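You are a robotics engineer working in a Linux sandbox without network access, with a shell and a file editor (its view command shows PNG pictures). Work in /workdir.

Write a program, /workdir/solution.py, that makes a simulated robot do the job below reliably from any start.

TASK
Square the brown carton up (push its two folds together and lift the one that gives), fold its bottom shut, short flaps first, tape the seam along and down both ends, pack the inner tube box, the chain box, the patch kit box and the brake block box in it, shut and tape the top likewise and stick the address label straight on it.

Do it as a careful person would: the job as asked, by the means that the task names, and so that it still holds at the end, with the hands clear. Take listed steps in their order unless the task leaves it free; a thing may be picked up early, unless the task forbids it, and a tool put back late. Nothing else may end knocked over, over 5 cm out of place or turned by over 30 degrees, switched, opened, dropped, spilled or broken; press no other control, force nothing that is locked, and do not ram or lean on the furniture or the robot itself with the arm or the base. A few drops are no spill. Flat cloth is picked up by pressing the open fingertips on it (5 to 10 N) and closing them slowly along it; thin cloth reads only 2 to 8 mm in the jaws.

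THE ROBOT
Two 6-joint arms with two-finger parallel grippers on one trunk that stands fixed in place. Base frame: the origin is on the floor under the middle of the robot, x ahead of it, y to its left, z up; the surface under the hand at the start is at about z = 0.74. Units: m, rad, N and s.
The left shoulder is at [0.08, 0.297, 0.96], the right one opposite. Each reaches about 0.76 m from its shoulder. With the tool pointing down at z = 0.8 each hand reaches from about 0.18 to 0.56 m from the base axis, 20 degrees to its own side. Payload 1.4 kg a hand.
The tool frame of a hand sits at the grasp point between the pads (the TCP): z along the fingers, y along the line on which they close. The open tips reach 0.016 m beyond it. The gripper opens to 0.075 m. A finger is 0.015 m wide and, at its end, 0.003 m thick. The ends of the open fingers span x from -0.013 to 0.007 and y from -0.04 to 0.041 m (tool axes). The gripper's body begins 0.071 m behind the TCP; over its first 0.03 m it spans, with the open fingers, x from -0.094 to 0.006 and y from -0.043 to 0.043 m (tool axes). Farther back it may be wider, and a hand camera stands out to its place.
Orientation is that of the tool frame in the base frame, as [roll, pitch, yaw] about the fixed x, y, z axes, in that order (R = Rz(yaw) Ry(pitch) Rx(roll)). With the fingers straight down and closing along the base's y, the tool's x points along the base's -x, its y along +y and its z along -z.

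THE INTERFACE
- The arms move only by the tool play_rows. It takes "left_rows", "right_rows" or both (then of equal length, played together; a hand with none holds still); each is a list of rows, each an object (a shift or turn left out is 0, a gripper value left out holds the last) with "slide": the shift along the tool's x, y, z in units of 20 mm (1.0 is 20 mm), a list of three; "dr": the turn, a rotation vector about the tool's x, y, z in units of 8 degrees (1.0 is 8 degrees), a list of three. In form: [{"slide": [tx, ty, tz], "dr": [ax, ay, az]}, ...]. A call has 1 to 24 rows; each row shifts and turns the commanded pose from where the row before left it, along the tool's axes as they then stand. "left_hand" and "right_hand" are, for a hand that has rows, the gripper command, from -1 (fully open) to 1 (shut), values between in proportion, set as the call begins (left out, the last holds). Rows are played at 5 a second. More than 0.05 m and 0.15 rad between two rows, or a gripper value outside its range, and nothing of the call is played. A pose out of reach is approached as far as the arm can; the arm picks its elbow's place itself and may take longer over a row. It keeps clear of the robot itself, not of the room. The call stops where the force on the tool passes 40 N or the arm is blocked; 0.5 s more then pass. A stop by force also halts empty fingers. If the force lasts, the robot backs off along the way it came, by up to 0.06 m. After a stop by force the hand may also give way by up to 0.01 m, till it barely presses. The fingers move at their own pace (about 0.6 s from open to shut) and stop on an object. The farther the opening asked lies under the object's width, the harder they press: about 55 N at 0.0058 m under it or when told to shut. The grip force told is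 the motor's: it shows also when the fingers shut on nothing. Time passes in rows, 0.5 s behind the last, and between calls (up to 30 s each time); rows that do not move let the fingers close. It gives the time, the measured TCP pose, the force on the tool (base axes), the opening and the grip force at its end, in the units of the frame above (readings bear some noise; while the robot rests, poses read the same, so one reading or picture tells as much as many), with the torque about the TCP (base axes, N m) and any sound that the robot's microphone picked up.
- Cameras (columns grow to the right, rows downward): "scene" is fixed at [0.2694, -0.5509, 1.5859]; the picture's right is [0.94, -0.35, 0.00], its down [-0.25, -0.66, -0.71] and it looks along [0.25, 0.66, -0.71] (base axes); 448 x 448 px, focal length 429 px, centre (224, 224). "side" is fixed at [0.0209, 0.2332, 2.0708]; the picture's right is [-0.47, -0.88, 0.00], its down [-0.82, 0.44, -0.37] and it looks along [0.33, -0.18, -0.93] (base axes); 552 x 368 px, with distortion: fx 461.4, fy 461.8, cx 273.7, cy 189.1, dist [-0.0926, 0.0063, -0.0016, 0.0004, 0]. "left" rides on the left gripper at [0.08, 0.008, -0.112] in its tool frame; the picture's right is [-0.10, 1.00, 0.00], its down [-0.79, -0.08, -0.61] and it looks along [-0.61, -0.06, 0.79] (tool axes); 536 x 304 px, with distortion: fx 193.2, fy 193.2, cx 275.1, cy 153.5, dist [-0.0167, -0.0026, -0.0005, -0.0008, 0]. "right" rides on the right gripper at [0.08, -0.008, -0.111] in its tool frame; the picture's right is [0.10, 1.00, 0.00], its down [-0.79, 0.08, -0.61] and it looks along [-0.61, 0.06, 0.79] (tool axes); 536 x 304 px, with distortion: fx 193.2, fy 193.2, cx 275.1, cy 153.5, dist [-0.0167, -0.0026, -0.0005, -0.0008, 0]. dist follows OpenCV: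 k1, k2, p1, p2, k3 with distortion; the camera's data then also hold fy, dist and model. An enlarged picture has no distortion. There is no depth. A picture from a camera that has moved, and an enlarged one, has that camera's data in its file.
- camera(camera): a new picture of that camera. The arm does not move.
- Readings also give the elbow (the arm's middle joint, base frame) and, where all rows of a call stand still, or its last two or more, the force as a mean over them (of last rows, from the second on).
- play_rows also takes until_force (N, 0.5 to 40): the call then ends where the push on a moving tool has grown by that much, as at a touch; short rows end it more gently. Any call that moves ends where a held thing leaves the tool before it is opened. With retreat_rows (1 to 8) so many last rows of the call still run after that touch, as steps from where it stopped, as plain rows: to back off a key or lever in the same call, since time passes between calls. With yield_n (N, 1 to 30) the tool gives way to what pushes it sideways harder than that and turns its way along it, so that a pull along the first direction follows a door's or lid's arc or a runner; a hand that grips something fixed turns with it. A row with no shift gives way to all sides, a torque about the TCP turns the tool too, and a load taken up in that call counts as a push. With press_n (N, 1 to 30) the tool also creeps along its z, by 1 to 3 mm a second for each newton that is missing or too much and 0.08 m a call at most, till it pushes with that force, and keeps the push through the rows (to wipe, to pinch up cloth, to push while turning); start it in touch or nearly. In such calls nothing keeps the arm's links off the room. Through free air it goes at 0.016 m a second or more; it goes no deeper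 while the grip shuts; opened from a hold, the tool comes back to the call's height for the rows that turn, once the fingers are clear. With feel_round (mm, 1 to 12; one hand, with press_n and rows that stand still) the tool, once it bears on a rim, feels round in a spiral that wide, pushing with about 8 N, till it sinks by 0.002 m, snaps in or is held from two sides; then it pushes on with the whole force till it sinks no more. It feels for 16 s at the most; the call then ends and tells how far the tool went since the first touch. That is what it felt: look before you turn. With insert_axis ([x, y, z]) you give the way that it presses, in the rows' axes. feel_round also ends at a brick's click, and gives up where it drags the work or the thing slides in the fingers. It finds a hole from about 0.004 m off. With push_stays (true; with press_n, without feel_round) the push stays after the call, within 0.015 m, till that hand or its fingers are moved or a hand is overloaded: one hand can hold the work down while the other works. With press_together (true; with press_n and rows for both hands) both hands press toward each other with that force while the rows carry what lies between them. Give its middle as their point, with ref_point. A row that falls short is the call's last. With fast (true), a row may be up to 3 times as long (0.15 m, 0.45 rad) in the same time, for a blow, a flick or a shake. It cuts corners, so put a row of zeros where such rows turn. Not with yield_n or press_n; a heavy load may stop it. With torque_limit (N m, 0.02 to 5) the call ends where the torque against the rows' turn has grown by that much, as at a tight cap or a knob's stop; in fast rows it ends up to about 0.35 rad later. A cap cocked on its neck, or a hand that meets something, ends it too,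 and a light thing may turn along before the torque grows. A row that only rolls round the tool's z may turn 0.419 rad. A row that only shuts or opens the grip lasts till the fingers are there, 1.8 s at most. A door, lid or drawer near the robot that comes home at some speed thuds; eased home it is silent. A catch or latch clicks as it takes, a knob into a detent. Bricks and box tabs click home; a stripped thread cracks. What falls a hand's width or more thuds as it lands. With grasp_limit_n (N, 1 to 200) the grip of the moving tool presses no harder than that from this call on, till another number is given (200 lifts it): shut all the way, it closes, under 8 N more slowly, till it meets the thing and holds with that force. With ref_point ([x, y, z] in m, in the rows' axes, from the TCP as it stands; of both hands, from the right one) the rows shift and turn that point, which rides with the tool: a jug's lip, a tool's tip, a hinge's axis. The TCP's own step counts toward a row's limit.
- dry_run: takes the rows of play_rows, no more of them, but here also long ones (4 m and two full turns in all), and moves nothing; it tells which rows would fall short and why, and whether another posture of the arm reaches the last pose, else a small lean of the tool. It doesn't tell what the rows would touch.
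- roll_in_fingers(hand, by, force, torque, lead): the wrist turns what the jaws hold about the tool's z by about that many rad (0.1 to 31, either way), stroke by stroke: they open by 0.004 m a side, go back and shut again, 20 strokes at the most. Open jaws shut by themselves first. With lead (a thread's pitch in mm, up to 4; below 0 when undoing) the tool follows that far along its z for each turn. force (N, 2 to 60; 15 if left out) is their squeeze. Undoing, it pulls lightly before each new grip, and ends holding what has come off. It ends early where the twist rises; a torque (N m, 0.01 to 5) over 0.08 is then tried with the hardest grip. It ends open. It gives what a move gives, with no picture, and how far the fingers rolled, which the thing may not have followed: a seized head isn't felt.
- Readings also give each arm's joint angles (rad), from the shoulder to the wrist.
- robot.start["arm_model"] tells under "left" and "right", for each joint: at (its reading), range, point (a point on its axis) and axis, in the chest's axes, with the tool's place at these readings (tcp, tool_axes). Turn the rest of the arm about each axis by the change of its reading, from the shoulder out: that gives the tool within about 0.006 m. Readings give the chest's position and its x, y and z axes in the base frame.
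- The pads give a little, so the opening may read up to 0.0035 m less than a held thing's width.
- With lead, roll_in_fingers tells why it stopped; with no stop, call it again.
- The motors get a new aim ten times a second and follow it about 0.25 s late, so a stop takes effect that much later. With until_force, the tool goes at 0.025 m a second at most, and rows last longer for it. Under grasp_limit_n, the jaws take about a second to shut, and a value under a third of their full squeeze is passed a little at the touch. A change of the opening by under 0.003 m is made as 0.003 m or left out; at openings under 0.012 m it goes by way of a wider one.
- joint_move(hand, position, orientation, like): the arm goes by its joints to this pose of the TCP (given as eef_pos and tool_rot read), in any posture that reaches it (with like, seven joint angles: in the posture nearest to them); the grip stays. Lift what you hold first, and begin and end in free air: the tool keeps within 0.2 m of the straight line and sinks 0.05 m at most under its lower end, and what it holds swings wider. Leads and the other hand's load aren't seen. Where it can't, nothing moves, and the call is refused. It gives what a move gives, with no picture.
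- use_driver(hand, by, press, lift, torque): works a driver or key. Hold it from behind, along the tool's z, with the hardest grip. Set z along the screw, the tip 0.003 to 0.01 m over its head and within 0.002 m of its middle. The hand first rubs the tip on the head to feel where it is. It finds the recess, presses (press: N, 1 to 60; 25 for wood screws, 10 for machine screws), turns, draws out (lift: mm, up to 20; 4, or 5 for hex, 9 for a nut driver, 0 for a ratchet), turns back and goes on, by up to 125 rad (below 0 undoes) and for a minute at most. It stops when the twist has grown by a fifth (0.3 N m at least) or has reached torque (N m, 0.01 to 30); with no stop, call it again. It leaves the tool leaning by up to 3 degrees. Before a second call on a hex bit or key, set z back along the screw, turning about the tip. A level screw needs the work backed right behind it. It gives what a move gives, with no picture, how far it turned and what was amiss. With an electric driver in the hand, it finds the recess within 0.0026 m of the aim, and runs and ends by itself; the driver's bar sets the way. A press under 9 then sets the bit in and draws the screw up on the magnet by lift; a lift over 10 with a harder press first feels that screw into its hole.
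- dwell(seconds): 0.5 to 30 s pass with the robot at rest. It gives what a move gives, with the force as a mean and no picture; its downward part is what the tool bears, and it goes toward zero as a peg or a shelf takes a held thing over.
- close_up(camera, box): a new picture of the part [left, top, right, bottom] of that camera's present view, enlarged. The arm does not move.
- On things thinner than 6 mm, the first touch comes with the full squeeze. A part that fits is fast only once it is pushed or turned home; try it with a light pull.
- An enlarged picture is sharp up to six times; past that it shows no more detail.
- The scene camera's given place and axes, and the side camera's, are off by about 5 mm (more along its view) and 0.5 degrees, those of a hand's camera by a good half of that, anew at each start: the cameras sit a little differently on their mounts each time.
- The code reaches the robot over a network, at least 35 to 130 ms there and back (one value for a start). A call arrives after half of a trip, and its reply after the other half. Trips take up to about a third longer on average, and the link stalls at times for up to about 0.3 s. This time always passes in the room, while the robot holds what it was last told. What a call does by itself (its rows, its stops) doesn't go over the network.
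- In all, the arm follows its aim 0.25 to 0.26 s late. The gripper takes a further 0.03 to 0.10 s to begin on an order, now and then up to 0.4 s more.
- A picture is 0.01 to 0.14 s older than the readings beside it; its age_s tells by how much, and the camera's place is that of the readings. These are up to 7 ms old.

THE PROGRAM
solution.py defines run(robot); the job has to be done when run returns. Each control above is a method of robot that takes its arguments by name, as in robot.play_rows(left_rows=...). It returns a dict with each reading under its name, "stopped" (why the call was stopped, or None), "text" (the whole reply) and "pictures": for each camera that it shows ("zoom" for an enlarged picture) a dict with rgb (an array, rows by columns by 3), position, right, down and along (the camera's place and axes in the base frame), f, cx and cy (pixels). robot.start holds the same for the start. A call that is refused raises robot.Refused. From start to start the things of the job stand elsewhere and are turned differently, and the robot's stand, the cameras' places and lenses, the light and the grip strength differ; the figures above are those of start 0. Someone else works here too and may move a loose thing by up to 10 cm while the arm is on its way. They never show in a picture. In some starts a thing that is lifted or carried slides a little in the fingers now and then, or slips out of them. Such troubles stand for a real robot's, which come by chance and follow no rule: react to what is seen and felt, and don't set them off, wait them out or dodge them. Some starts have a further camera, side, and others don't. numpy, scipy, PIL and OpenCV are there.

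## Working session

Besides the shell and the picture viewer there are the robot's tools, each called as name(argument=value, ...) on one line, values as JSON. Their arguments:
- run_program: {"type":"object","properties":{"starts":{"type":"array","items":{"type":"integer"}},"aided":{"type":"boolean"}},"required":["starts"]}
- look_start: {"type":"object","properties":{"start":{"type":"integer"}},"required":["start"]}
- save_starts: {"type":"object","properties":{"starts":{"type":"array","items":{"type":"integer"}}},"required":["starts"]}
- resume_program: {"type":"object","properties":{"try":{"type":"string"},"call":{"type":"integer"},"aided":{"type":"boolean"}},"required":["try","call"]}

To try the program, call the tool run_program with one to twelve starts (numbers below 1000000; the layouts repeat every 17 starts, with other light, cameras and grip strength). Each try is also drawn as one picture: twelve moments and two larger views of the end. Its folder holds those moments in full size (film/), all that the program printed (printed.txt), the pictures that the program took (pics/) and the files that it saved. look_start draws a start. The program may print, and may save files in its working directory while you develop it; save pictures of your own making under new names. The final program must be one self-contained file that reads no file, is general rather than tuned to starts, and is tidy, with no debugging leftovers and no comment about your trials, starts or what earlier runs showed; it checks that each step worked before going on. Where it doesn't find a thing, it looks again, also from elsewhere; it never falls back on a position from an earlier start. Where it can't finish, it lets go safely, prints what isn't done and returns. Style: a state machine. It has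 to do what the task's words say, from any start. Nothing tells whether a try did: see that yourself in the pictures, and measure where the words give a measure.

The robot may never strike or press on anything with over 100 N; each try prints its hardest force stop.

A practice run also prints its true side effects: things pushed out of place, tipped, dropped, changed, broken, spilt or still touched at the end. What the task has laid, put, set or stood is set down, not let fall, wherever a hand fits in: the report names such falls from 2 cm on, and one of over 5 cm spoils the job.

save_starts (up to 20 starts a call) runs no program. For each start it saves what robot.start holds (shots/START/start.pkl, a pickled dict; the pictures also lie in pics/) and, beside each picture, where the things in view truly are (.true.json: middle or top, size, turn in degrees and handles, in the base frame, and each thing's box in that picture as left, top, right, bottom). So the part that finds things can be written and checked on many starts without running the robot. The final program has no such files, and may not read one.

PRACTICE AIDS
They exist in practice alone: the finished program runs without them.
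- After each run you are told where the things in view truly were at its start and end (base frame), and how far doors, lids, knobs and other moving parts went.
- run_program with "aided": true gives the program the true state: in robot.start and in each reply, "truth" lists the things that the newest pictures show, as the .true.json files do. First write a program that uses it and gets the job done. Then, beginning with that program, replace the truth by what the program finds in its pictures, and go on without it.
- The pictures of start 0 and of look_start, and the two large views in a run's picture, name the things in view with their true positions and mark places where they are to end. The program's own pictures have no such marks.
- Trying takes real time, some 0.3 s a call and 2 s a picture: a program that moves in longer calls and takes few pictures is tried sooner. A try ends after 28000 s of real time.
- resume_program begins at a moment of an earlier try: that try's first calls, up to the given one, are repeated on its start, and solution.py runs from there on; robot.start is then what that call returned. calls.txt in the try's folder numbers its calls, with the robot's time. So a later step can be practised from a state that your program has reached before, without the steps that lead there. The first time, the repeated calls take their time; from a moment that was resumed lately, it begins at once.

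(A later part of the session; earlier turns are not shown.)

```bash
cd /workdir; ls; wc -l src/* exp/*.py tools/*
```

```text
__pycache__
exp
pics
runs
shots
solution.py
src
start0
tools
view
    77 src/00_head.py
   166 src/10_arm.py
   176 src/20_things.py
   173 src/30_plan.py
   305 src/35_holds.py
   143 src/40_motion.py
   397 src/60_steps.py
    47 exp/aid.py
   139 exp/base0.py
   155 exp/base1.py
    61 exp/calfit.py
    40 exp/calfit2.py
   116 exp/dev.py
    28 exp/drive.py
    34 exp/e1.py
    13 exp/e10.py
    15 exp/e11.py
    12 exp/e12.py
    23 exp/e13.py
    27 exp/e14.py
    31 exp/e15.py
    35 exp/e16.py
    27 exp/e17.py
    33 exp/e18.py
    42 exp/e19.py
    24 exp/e2.py
    41 exp/e20.py
    33 exp/e21.py
    31 exp/e22.py
    33 exp/e23.py
    47 exp/e24.py
    43 exp/e25.py
    32 exp/e26.py
    17 exp/e27.py
    21 exp/e28.py
    18 exp/e29.py
    17 exp/e3.py
    13 exp/e30.py
     7 exp/e31.py
    11 exp/e32.py
    10 exp/e33.py
    11 exp/e34.py
    14 exp/e35.py
    14 exp/e36.py
    13 exp/e37.py
    17 exp/e38.py
    19 exp/e39.py
    14 exp/e4.py
    13 exp/e40.py
    10 exp/e5.py
    14 exp/e6.py
    18 exp/e7.py
    14 exp/e8.py
     9 exp/e9.py
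    18 exp/gunrect.py
    22 exp/lay.py
    76 exp/lib1.py
    60 exp/lib2.py
    21 exp/why.py
     8 tools/ed.py
     3 tools/job.sh
     2 tools/last.sh
     2 tools/mk.sh
    33 tools/mock.py
    13 tools/mont.py
     2 tools/res.sh
  3153 total
```

```bash
cd /workdir; cat src/00_head.py src/10_arm.py
```

```text
"""Squares up, folds, tapes, packs and labels a carton with two soft-jointed arms.

The file has five layers: arm geometry, models of the things on the table, posture
planning and motion, vision, and the state machine that does the job.
"""
from collections import Counter, namedtuple
from copy import copy

import cv2
import numpy as np
from scipy.optimize import least_squares
from scipy.spatial.transform import Rotation

DEG = np.pi / 180
TABLE = 0.74
AHEAD, LEFT, UP = np.eye(3)
ZERO = np.zeros(3)
DOWN = np.diag([-1.0, 1.0, -1.0])


class Trouble(Exception):
    """A step did not work out; the state machine decides what to do next."""


def vec(*parts):
    return np.array(parts, float)


def norm(v):
    return np.linalg.norm(v, axis=-1)


def unit(v):
    return v / norm(v)[..., None]


def dot(a, b):
    return np.sum(a * b, axis=-1)


def rotation(vector):
    vector = np.asarray(vector, float)
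    return Rotation.from_rotvec(vector.reshape(-1, 3)).as_matrix().reshape(vector.shape + (3,))


def rotation_vector(matrix):
    return Rotation.from_matrix(matrix).as_rotvec()


def turn(axis, degrees):
    return rotation(np.asarray(degrees, float)[..., None] * DEG * axis)


def heading(degrees):
    return turn(UP, degrees) @ AHEAD


def bearing(v):
    return np.arctan2(v[1], v[0]) / DEG


def wrap(degrees, period=360):
    return (degrees + period / 2) % period - period / 2


def axes_from(z, x):
    """The right-handed frame with this z axis and an x axis as near to x as can be."""
    z = unit(z)
    x = unit(x - z * dot(z, x)[..., None])
    return np.stack(np.broadcast_arrays(x, np.cross(z, x), z), -1)


def grid(*ranges):
    """Every combination of the ranges, as one flat array for each."""
    return [part.ravel() for part in np.meshgrid(*ranges, indexing='ij')]


# ---------------------------------------------------------------- arm geometry

LOWER = vec(-2.58, -1.536, 0.035, -1.536, -1.536, -2.059)
UPPER = vec(2.58, 2.059, 3.054, 1.536, 1.536, 2.059)
UPPER_ARM, FOREARM, ELBOW_SET, WRIST_LINK = 0.264, 0.2523, 0.2402, 0.0741
WRIST_TO_TCP = vec(0.044, 0, 0.1662)
STIFFNESS = vec(250, 200, 200, 10, 11, 10)           # of the servos, N m / rad
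FRICTION = vec(1.2, 2.0, 2.0, 0.3, 0.2, 0.2)         # N m
SAG = vec(0, 0.0004, 0.0014, 0.006, 0.006, 0)        # give that the motors cannot read, rad / N m
LEAD = vec(0.1, 0.25, 0.2, 0.9, 0.7, 0.7) * DEG      # command ahead of a moving joint, for friction
LEVERS = vec(0.4, 0.4, 0.4, 0.2, 0.2, 0.1)           # about how far each joint moves the hand, m / rad
OPEN = 0.075
TIP = vec(0, 0, 0.016)
TIP_CORNERS = np.array([[x, y, 0.016] for x in (0.006, -0.010) for y in (-0.003, 0.003)])

# Spheres (x, y, z, radius) that fill the hand, in tool axes; a finger's y counts from its pad.
FINGER_SPHERES = np.array([
    [0.002, 0.004, -0.004, 0.005], [-0.022, 0.003, -0.004, 0.005],
    [-0.002, 0.009, -0.024, 0.010], [-0.025, 0.008, -0.024, 0.009], [-0.043, 0.004, -0.024, 0.006],
    [-0.006, 0.013, -0.044, 0.014], [-0.035, 0.013, -0.044, 0.014], [-0.063, 0.005, -0.044, 0.007],
    [-0.010, 0.018, -0.060, 0.018], [-0.040, 0.018, -0.060, 0.018], [-0.080, 0.008, -0.062, 0.012]])
HAND_SPHERES = np.array(
    [[x, y, -0.086, 0.019] for x in (-0.078, -0.044, -0.01) for y in (-0.026, 0.026)]
    + [[x, 0, -0.116, 0.009] for x in np.linspace(-0.002, 0.064, 7)]
    + [[-0.044, 0, -0.12, 0.033], [-0.044, 0, -0.16, 0.033], [0.086, 0, -0.12, 0.019]])
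LINK_RADII = vec(0.032, 0.036, 0.05, 0.038, 0.044, 0.044, 0.044, 0.044, 0.046, 0.035, 0.035)

Chain = namedtuple('Chain', 'position axes joint_axes joint_points')
Aim = namedtuple('Aim', 'point axes at force', defaults=(ZERO, ZERO))
Aim.__doc__ = 'The tool point `at` is to lie at `point`, and push there with `force`.'


class Arm:
    """One arm: its kinematics, how its readings are off, and what it was last told."""

    def __init__(self, name):
        self.name = name
        self.side = 1 if name == 'left' else -1
        self.base = vec(0.06, 0.3 * self.side, 0.96)
        self.offset = np.zeros(6)       # true joint angles less their readings
        self.shift = np.zeros(3)        # true place of the arm less its nominal one
        self.mount = np.zeros(6)        # shift and turn of the hand camera on its mount
        self.opening = OPEN
        self.cargo = np.zeros((0, 4))   # spheres of what the hand carries, in tool axes
        self.weight = (0.0, ZERO)       # its weight and centre
        self.read = self.sent = self.wanted = self.aim = None
        self.lead = np.zeros(6)
        self.trim = np.zeros(6)

    def chain(self, q):
        """Forward kinematics of the nominal arm, for any stack of joint vectors."""
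        q = np.moveaxis(q, -1, 0)[..., None]
        out = np.cos(q[0]) * AHEAD + np.sin(q[0]) * LEFT
        across = np.cross(UP, out)

        def ray(angle):
            return out * np.sin(angle) + UP * np.cos(angle)

        shoulder = self.base + 0.02 * out
        elbow = shoulder + UPPER_ARM * ray(q[1])
        cuff = elbow + FOREARM * ray(q[1] + q[2] - ELBOW_SET)
        link = ray(q[1] + q[2] + q[3])
        wrist = cuff + WRIST_LINK * link
        under = np.cross(across, link)
        z = link * np.cos(q[4]) + across * np.sin(q[4])
        x = under * np.cos(q[5]) + np.cross(z, under) * np.sin(q[5])
        axes = np.stack([x, np.cross(z, x), z], -1)
        return Chain(wrist + axes @ WRIST_TO_TCP, axes,
                     np.stack([UP + 0 * out, across, across, across, -under, z], -2),
                     np.stack([self.base + 0 * out, shoulder, elbow, cuff, wrist, wrist], -2))

    def joints(self, position, axes):
        """Inverse kinematics of the nominal arm; out of reach, the elbow comes out straight."""
        reach = position - axes @ WRIST_TO_TCP - self.base
        out = unit(reach * vec(1, 1, 0))
        across = np.cross(UP, out)
        x, z = axes[..., 0], axes[..., 2]
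        pitch = (np.arctan2(dot(z, out), z[..., 2]) + 0.5) % (2 * np.pi) - 0.5
        link = out * np.sin(pitch)[..., None] + UP * np.cos(pitch)[..., None]
        under = np.cross(across, link)
        cuff = reach - WRIST_LINK * link
        far, high = dot(cuff, out) - 0.02, cuff[..., 2]
        bend = np.arccos(np.clip(
            (far ** 2 + high ** 2 - UPPER_ARM ** 2 - FOREARM ** 2) / (2 * UPPER_ARM * FOREARM), -1, 1))
        shoulder = np.arctan2(far, high) - np.arctan2(FOREARM * np.sin(bend), UPPER_ARM + FOREARM * np.cos(bend))
        return np.stack([np.arctan2(out[..., 1], out[..., 0]), shoulder, bend + ELBOW_SET,
                         pitch - shoulder - bend - ELBOW_SET, np.arcsin(np.clip(dot(z, across), -1, 1)),
                         np.arctan2(dot(np.cross(under, x), z), dot(under, x))], -1)

    def weight_torque(self, q):
        """The torque of the arm's own weight on each joint."""
        chain = self.chain(q)
        _, shoulder, elbow, cuff, wrist, _ = np.moveaxis(chain.joint_points, -2, 0)
        z = chain.axes[..., 2]
        centres = np.stack([shoulder, (shoulder + elbow) / 2, (elbow + cuff) / 2,
                            wrist + 0.05 * chain.joint_axes[..., 4, :], wrist + 0.03 * z, wrist + 0.09 * z], -2)
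        beyond = np.triu(np.ones((6, 6))) * vec(0, 1.47, 0.98, 0.47, 0.35, 0.6) * 9.81
        moment = beyond @ centres - beyond.sum(1)[:, None] * chain.joint_points
        return dot(chain.joint_axes, np.cross(UP, moment))

    def true_joints(self, reading):
        return reading + self.offset + SAG * self.weight_torque(reading)

    def reading_for(self, q):
        return q - self.offset - SAG * self.weight_torque(q)

    def solve(self, aim):
        return self.joints(aim.point - dot(aim.axes, aim.at[..., None, :]) - self.shift, aim.axes)

    def aim_of(self, q, at=ZERO):
        chain = self.chain(q)
        return Aim(chain.position + self.shift + chain.axes @ at, chain.axes, at)

    def measured(self, at=ZERO):
        """Where a tool point truly is now."""
        return self.aim_of(self.true_joints(self.read), at)

    def levers(self, q, at):
        """Rows: how a tool point moves with each joint; also the torque of a push there."""
        chain = self.chain(q)
        point = chain.position + dot(chain.axes, at[..., None, :])
        return np.cross(chain.joint_axes, point[..., None, :] - chain.joint_points)

    def load_torque(self, q):
        return self.levers(q, self.weight[1]) @ (self.weight[0] * UP)

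    def command_for(self, aim):
        """The joint command under which the servos hold this aim, its push and the load."""
        q = self.solve(aim)
        torque = dot(self.levers(q, aim.at), aim.force[..., None, :]) + self.load_torque(q)
        return self.reading_for(q) + torque * (1 / STIFFNESS + SAG)

    def push(self, at=TIP):
        """The force with which a tool point pushes, from how far the joints trail their command."""
        q = self.true_joints(self.read)
        torque = STIFFNESS * (self.sent - self.read) - self.load_torque(q)
        return np.linalg.lstsq(self.levers(q, at) / FRICTION[:, None], torque / FRICTION, rcond=None)[0]

    def load(self, hold, spheres, weight, balance=ZERO):
        """Note a thing in the hand; the hold, its spheres and its point of balance are in the thing's frame."""
        self.cargo = np.c_[(spheres[:, :3] - hold.point) @ hold.axes + hold.at, spheres[:, 3]]
        self.weight = (weight, (balance - hold.point) @ hold.axes + hold.at)

    def unload(self):
        self.cargo, self.weight = np.zeros((0, 4)), (0.0, ZERO)

    def spheres(self, q, opening=None):
        """Centres and radii of spheres that fill the arm, the hand and its cargo."""
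        gap = vec(0, (self.opening if opening is None else opening) / 2, 0, 0)
        hand = np.vstack([FINGER_SPHERES + gap, (FINGER_SPHERES + gap) * vec(1, -1, 1, 1), HAND_SPHERES, self.cargo])
        chain = self.chain(q)
        _, shoulder, elbow, cuff, wrist, _ = np.moveaxis(chain.joint_points, -2, 0)
        motor = chain.joint_axes[..., 4, :]
        knuckle = elbow + 0.09 * np.cross(unit(cuff - elbow), chain.joint_axes[..., 1, :])
        links = [wrist + 0.03 * motor, wrist + 0.067 * motor, (wrist + cuff) / 2 + 0.037 * motor]
        links += [cuff + (knuckle - cuff) * part for part in (0, 0.2, 0.4, 0.6, 0.8)]
        links += [elbow + (shoulder - elbow) * part for part in (0, 0.3, 0.6)]
        centres = chain.position[..., None, :] + hand[:, :3] @ np.swapaxes(chain.axes, -1, -2)
        return np.concatenate([centres, np.stack(links, -2)], -2) + self.shift, np.r_[hand[:, 3], LINK_RADII]


def joint_slack(command):
    """How far a joint command stays from the nearest stop or from a straight elbow."""
    return np.minimum(np.minimum(command - LOWER, UPPER - command).min(-1), command[..., 2] - ELBOW_SET - 0.2)
```

```bash
cd /workdir; cat src/20_things.py src/30_plan.py
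```

```text
# ---------------------------------------------------------------- the things on the table

Block = namedtuple('Block', 'centre axes half margin', defaults=(0.0,))

BOARD = 0.0035                  # thickness of the card
LENGTH, WIDTH = 0.22, 0.16      # of the carton, inside
FLAP = 0.0795
SHORT_SIDES, LONG_SIDES = (0, 2), (1, 3)
TOP, BOTTOM = 1, -1


class Carton:
    """Four walls hinged into a tube, with a flap at both ends of each.

    Its x axis runs along the long walls and its z axis from bottom to top. The sides are
    numbered round z from the short wall at +x. The corner angle is 0 when flat, 90 when square.
    """

    def __init__(self, centre, axes, corner, flaps=None):
        self.centre, self.axes, self.corner = centre, axes, corner
        self.flaps = dict(flaps or {(side, end): 0.0 for side in range(4) for end in (TOP, BOTTOM)})

    def changed(self, centre=None, axes=None, corner=None, flaps=()):
        return Carton(self.centre if centre is None else centre, self.axes if axes is None else axes,
                      self.corner if corner is None else corner, {**self.flaps, **dict(flaps)})

    def wall(self, side):
        """A wall as a block whose x axis points outward and whose z axis points to the top."""
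        slant = heading(180 - self.corner)
        if side in SHORT_SIDES:
            middle, out, half = LENGTH / 2 * AHEAD, np.cross(slant, UP), vec(BOARD / 2, WIDTH / 2, 0.047)
        else:
            middle, out, half = WIDTH / 2 * slant, LEFT, vec(BOARD / 2, LENGTH / 2, 0.0507)
        sign = 1 if side < 2 else -1
        return Block(self.centre + sign * self.axes @ (middle + BOARD / 2 * out),
                     self.axes @ axes_from(UP, sign * out), half)

    def hinge(self, side, end):
        wall = self.wall(side)
        return wall.centre + end * wall.half[2] * wall.axes[:, 2]

    def flap(self, side, end, angle=None):
        """A flap as a block whose x axis points out of its outer face and whose z axis to its free edge."""
        wall = self.wall(side)
        axes = axes_from(end * wall.axes[:, 2], wall.axes[:, 0])
        axes = axes @ turn(LEFT, -(self.flaps[side, end] if angle is None else angle))
        return Block(self.hinge(side, end) + (FLAP / 2 + 0.001) * axes[:, 2], axes,
                     vec(BOARD / 2, wall.half[1] - 0.002, FLAP / 2))

    def blocks(self):
        return [self.wall(side) for side in range(4)] + [self.flap(*key) for key in self.flaps]

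    def corners(self):
        return np.vstack([corners_of(block) for block in self.blocks()])

    def resting(self, gap=0.0):
        """The same carton with its lowest point this far over the table."""
        return self.changed(self.centre + (TABLE + gap - self.corners()[:, 2].min()) * UP)

    def at(self, place, course):
        """The same carton slid to a place on the table and turned so that it runs along this bearing."""
        return self.changed(vec(*place[:2], self.centre[2]), turn(UP, course - self.course()) @ self.axes)

    def toward(self, goal, part):
        return self.at(self.centre + (goal.centre - self.centre) * part,
                       self.course() + wrap(goal.course() - self.course()) * part)

    def bent(self, sides, angle):
        """The same carton with these of its upper flaps at another angle."""
        return self.changed(flaps={(side, self.upper_end()): angle for side in sides})

    def course(self):
        return bearing(self.along()) % 360

    def left_side(self):
        """The short side that is nearer to the left arm."""
        return 0 if self.axes[:, 0] @ heading(110) > 0 else 2

    def along(self):
        """The direction of the long walls, toward the left arm."""
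        return unit(self.axes[:, 0] * vec(1, 1, 0)) * (1 - self.left_side())

    def upper_end(self):
        """TOP or BOTTOM, or 0 while the carton lies on a wall."""
        return int(round(self.axes[2, 2]))

    def lid(self):
        """The outer face of the upper end once that is shut, with x along the seam."""
        return Block(self.centre + (0.0507 + BOARD / 2) * UP, axes_from(UP, self.along()),
                     vec(LENGTH / 2 + BOARD, WIDTH / 2 + BOARD, 0))

    def floor(self):
        """The inside of the shut bottom of the upright carton, with x along the seam."""
        return Block(vec(*self.centre[:2], TABLE + 2 * BOARD), self.lid().axes, vec(LENGTH / 2, WIDTH / 2, 0))


def corners_of(block):
    return block.centre + (np.stack(grid(*[(-1, 1)] * 3), -1) * block.half) @ block.axes.T


def moved(thing, old, new):
    """A block that has gone along with something as that went from its old pose to its new one."""
    change = new.axes @ old.axes.T
    return thing._replace(centre=new.centre + change @ (thing.centre - old.centre), axes=change @ thing.axes)


def apart(a, b):
    """About how far the edges of a thing lie apart in two of its poses."""
    return norm(a.centre - b.centre) + 0.1 * norm(rotation_vector(a.axes.T @ b.axes))


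# The tape gun's frame: x from the handle toward the roller, z along the roller.
GUN_HALF = vec(0.1535, 0.0625, 0.029)
GUN_WEIGHT = 2.2
ROLL, ROLL_RADIUS = vec(0.037, 0.01, 0), 0.053
ROLLER, ROLLER_RADIUS = vec(0.1415, -0.0495, 0), 0.012
HANDLE, HANDLE_HALF = vec(-0.0885, -0.017, 0), vec(0.0645, 0.011, 0.021)
GUN_SPHERES = np.array([[*(ROLL + 0.028 * heading(angle)), 0.027] for angle in range(0, 360, 60)]
                       + [[-0.135, -0.017, 0, 0.02], [-0.1, -0.017, 0, 0.02], [0.11, -0.03, 0, 0.024]])

# The boxes, as they are to lie in the frame of the carton's floor: two stacks of two.
SLOTS = {'inner tube box': Block(vec(-0.048, 0, 0.021), np.eye(3), vec(0.055, 0.026, 0.021)),
         'chain box': Block(vec(0.059, 0, 0.015), np.eye(3), vec(0.044, 0.027, 0.015)),
         'patch kit box': Block(vec(-0.06, 0, 0.054), np.eye(3), vec(0.034, 0.02, 0.012)),
         'brake block box': Block(vec(0.059, 0, 0.045), np.eye(3), vec(0.03, 0.021, 0.015))}

# The label's frame: x along its long side, from the end that stands out of the feeder.
LABEL_HALF, LABEL_HEIGHT = vec(0.057, 0.038, 0), TABLE + 0.075
FEEDER, FEEDER_HALF = vec(0.026, 0, -0.039), vec(0.059, 0.06, 0.036)

LEVEL = np.eye(3)
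ORIGIN = Block(ZERO, LEVEL, ZERO)
TABLE_TOP = Block(vec(0.7, 0, TABLE - 0.1), LEVEL, vec(0.7, 1, 0.1), 0.003)
TRUNK = [Block(vec(0.02, 0, 0.825), LEVEL, vec(0.137, 0.45, 0.027), 0.015),
         Block(vec(-0.05, 0, 1.2), LEVEL, vec(0.027, 0.027, 0.5), 0.02)]


def gun_blocks(gun):
    parts = [Block(ROLL, turn(UP, angle), vec(0.05, 0.029, 0.029), 0.003) for angle in (0, 60, 120)]
    parts += [Block(vec(0.11, -0.028, 0), turn(UP, -30), vec(0.052, 0.018, 0.029), 0.003),
              Block(HANDLE, LEVEL, HANDLE_HALF, 0.002)]
    return [moved(part, ORIGIN, gun) for part in parts]


class World:
    """Where the things on the table were last seen."""

    def __init__(self):
        self.carton = self.gun = self.label = self.feeder = self.table = self.sign = None
        self.boxes = {}
        self.walls = []

    def table_edge(self):
        return self.table.centre[0] - self.table.half[0]

    def fixtures(self):
        return TRUNK + self.walls + [block for block in (self.sign, self.feeder) if block]

    def clutter(self):
        """All obstacles but the table and the carton."""
        return (self.fixtures() + [box._replace(margin=0.004) for box in self.boxes.values()]
                + (gun_blocks(self.gun) if self.gun else []))

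    def around(self):
        return [TABLE_TOP] + self.clutter()

    def everything(self):
        return self.around() + (self.carton.blocks() if self.carton else [])

    def has_room_for(self, carton, gap=0.012):
        """Whether the carton would stand firmly on the table and clear of everything else."""
        lattice = np.stack(grid((0,), np.linspace(-1, 1, 9), np.linspace(-1, 1, 4)), -1)
        points = np.vstack([block.centre + (lattice * block.half) @ block.axes.T for block in carton.blocks()])
        return points[:, 0].min() > self.table_edge() - 0.02 and clearance(points, 0, self.clutter()) > gap


# ---------------------------------------------------------------- posture planning

def clearance(centres, radii, blocks, others=None):
    """The least gap, less each block's margin, from a stack of sphere sets to blocks and other spheres."""
    least = np.full(centres.shape[:-2], 1.0)
    flat = centres.reshape(-1, 3).astype(np.float32)
    for block in blocks:
        outside = np.abs((flat - np.float32(block.centre)) @ np.float32(block.axes)) - np.float32(block.half)
        x, y, z = outside.T
        gap = np.sqrt(np.maximum(x, 0) ** 2 + np.maximum(y, 0) ** 2 + np.maximum(z, 0) ** 2)
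        gap += np.minimum(np.maximum(np.maximum(x, y), z), 0)
        least = np.minimum(least, (gap.reshape(centres.shape[:-1]) - radii).min(-1) - block.margin)
    if others is not None:
        places, sizes = np.float32(others[0]), np.float32(others[1])
        square = dot(flat, flat)[:, None] - 2 * flat @ places.T + dot(places, places)
        gap = (np.sqrt(np.maximum(square, 0)) - sizes).min(-1)
        least = np.minimum(least, (gap.reshape(centres.shape[:-1]) - radii).min(-1))
    return least


def room_of(arm, q, command, blocks, others, opening=None):
    """An arm's clearance as it truly stands, and as the robot reckons it from its commands."""
    true, radii = arm.spheres(q, opening)
    told = arm.spheres(command, opening)[0] - arm.shift
    return np.minimum(clearance(true, radii, blocks, others and (others.true, others.radii + 0.01)),
                      clearance(told, radii, TRUNK, others and (others.told, others.radii + 0.015)))


def all_attitudes():
    """Tool frames spread over every direction from straight down to a little over level."""
    frames = []
    for lean in range(0, 106, 15):
        count = max(1, round(24 * np.sin(lean * DEG)))
        toward, roll = grid(np.arange(count) * 360 / count, np.arange(0, 360, 20))
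        frames.append(turn(UP, toward) @ turn(LEFT, -lean) @ turn(UP, roll) @ DOWN)
    return np.concatenate(frames)


ATTITUDES = all_attitudes()
STEEP = ATTITUDES[ATTITUDES[:, 2, 2] < -0.85]
UNFIT = 50.0    # a plan that costs this much breaks a joint stop or runs into something

Sweep = namedtuple('Sweep', 'true told radii')
Stage = namedtuple('Stage', 'aims blocks cost others', defaults=(0.0, None))
Stage.__doc__ = 'One waypoint: a stack of aims to choose from, the obstacles then, and a cost for each aim.'


def touch_aims(point, direction, attitudes=ATTITUDES, force=0.0):
    """Aims that put the leading corner of the shut fingertips on a point, pushing along a direction."""
    corner = TIP_CORNERS[np.argmax(direction @ attitudes @ TIP_CORNERS.T, -1)]
    return Aim(point, attitudes, corner, force * direction)


def placed(aims, frame):
    """Aims that are given in a thing's own frame, in the base frame."""
    return Aim(frame.centre + aims.point @ frame.axes.T, frame.axes @ aims.axes, aims.at, aims.force @ frame.axes.T)


def carried(aim, old, new):
    """An aim that has gone along with a thing from its old pose to its new one."""
    return placed(Aim((aim.point - old.centre) @ old.axes, old.axes.T @ aim.axes, aim.at, aim.force @ old.axes), new)


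def pick(aims, index):
    count = max(len(aims.axes) if aims.axes.ndim == 3 else 1, len(np.atleast_2d(aims.point)))
    return Aim(*(np.broadcast_to(part, (count,) + shape)[index]
                 for part, shape in zip(aims, ((3,), (3, 3), (3,), (3,)))))


def stack(aims):
    return Aim(*map(np.array, zip(*aims)))


def sweep_of(arm, q, command, opening=None):
    (true, radii), (told, _) = arm.spheres(q, opening), arm.spheres(command, opening)
    return Sweep(true.reshape(-1, 3), told.reshape(-1, 3) - arm.shift, np.resize(radii, true.size // 3))


def swept(arm, aims, opening=None):
    """The spheres of an arm at all these aims together."""
    return sweep_of(arm, arm.solve(stack(aims)), arm.command_for(stack(aims)), opening)


def posture_costs(arm, stage, opening=None):
    """The joints for each aim of a stage, and a cost that grows near stops and obstacles."""
    q, command = np.atleast_2d(arm.solve(stage.aims), arm.command_for(stage.aims))
    slack = joint_slack(command)
    cost = 15 * np.maximum(0.3 - slack, 0) ** 2 + UNFIT * (slack < 0.03) + stage.cost
    worth = np.argsort(cost)[:max(20, np.sum(cost < UNFIT))]
    gap = np.full(len(q), -0.05)
    gap[worth] = room_of(arm, q[worth], command[worth], stage.blocks, stage.others, opening)
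    return q, cost + 4000 * np.maximum(0.015 - gap, 0) ** 2 + UNFIT * (gap < 0)


def way_cost(arm, aims, blocks, opening=None, others=None):
    costs = posture_costs(arm, Stage(stack(aims), blocks, 0, others), opening)[1]
    return costs.max() + costs.mean()


def choose(arm, stages, opening=None, rigid=False):
    """The cheapest smooth run of aims, one from each stage (if rigid, the same one), and its cost."""
    solved = [posture_costs(arm, stage, opening) for stage in stages]
    if rigid:
        costs = np.array(np.broadcast_arrays(*(cost for _, cost in solved)))
        total = costs.max(0) + costs.mean(0)
        return [pick(stage.aims, total.argmin()) for stage in stages], total.min()
    kept = [np.argsort(cost)[:400] for _, cost in solved]
    total, came_from = solved[0][1][kept[0]], []
    for i in range(1, len(stages)):
        before, after = solved[i - 1][0][kept[i - 1]], solved[i][0][kept[i]]
        change = dot(before, before)[:, None] - 2 * before @ after.T + dot(after, after)
        options = total[:, None] + 3 * change + 6 * change ** 2
        came_from.append(options.argmin(0))
        total = options.min(0) + solved[i][1][kept[i]]
    route = [total.argmin()]
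    for links in came_from[::-1]:
        route.insert(0, links[route[0]])
    return [pick(stage.aims, keep[i]) for stage, keep, i in zip(stages, kept, route)], total.min()


def best_of(plans, what):
    """The cheapest of some (plan, cost) pairs, provided that it can be carried out."""
    plan, cost = min(plans, key=lambda pair: pair[1])
    if cost >= UNFIT:
        raise Trouble(f'no posture serves to {what}')
    return plan


def search(options, rate, enough):
    """Rate (option, cost) pairs further, cheapest first, until one adds little enough; give the best pair."""
    best = (None, np.inf)
    for option, cost in sorted(options, key=lambda pair: pair[1])[:30]:
        if best[1] <= cost + enough or best[0] and cost >= UNFIT:
            break
        plan, more = rate(option)
        best = min(best, (plan, cost + more), key=lambda pair: pair[1])
    return best


def find_route(arm, start, goal, blocks, others):
    """Joint vectors that lead through free air from one posture to another."""
    def room(q):
        return room_of(arm, q, q - arm.offset, blocks, others)

    def free(a, b, count=13):
        """Whether the straight way in joint space keeps its distance; less will do near an end that has less."""
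        a, b = np.broadcast_arrays(a, b)
        part = np.linspace(0, 1, count)
        gaps = room(a[..., None, :] + (b - a)[..., None, :] * part[:, None])
        span = norm((b - a) * LEVERS)[..., None]
        needed = [np.maximum(gap + 0.06 * away, np.minimum(gap + 0.3 * away, 0.004)) - 0.002
                  for gap, away in ((gaps[..., :1], span * part), (gaps[..., -1:], span * (1 - part)))]
        return np.all(gaps >= np.minimum(0.012, np.minimum(*needed)), -1)

    def routes():
        yield [goal]
        random = np.random.default_rng(0)
        for spread in (0.03, 0.07, 0.14, 0.22):
            stops = start + (goal - start) * random.beta(0.6, 0.6, (500, 1)) + random.normal(0, spread, (500, 6)) / LEVERS
            stops = stops[joint_slack(arm.reading_for(stops)) > 0.1]
            stops = stops[(room(stops) > 0.02) & (stops[:, 1:4].sum(1) > 0.3)][:150]
            stops = stops[np.argsort(norm((stops - start) * LEVERS) + norm((stops - goal) * LEVERS))]
            from_start, to_goal = free(start, stops), free(stops, goal)
            yield from ([stop, goal] for stop in stops[from_start & to_goal])
            for first in stops[from_start][:12]:
                yield from ([first, second, goal] for second in stops[to_goal][:25][free(first, stops[to_goal][:25])][:3])

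    for route in routes():
        if all(free(a, b, 3 + int(norm((b - a) * LEVERS) / 0.003)) for a, b in zip([start] + route, route)):
            return route
    raise Trouble(f'the {arm.name} arm has no free way')
```

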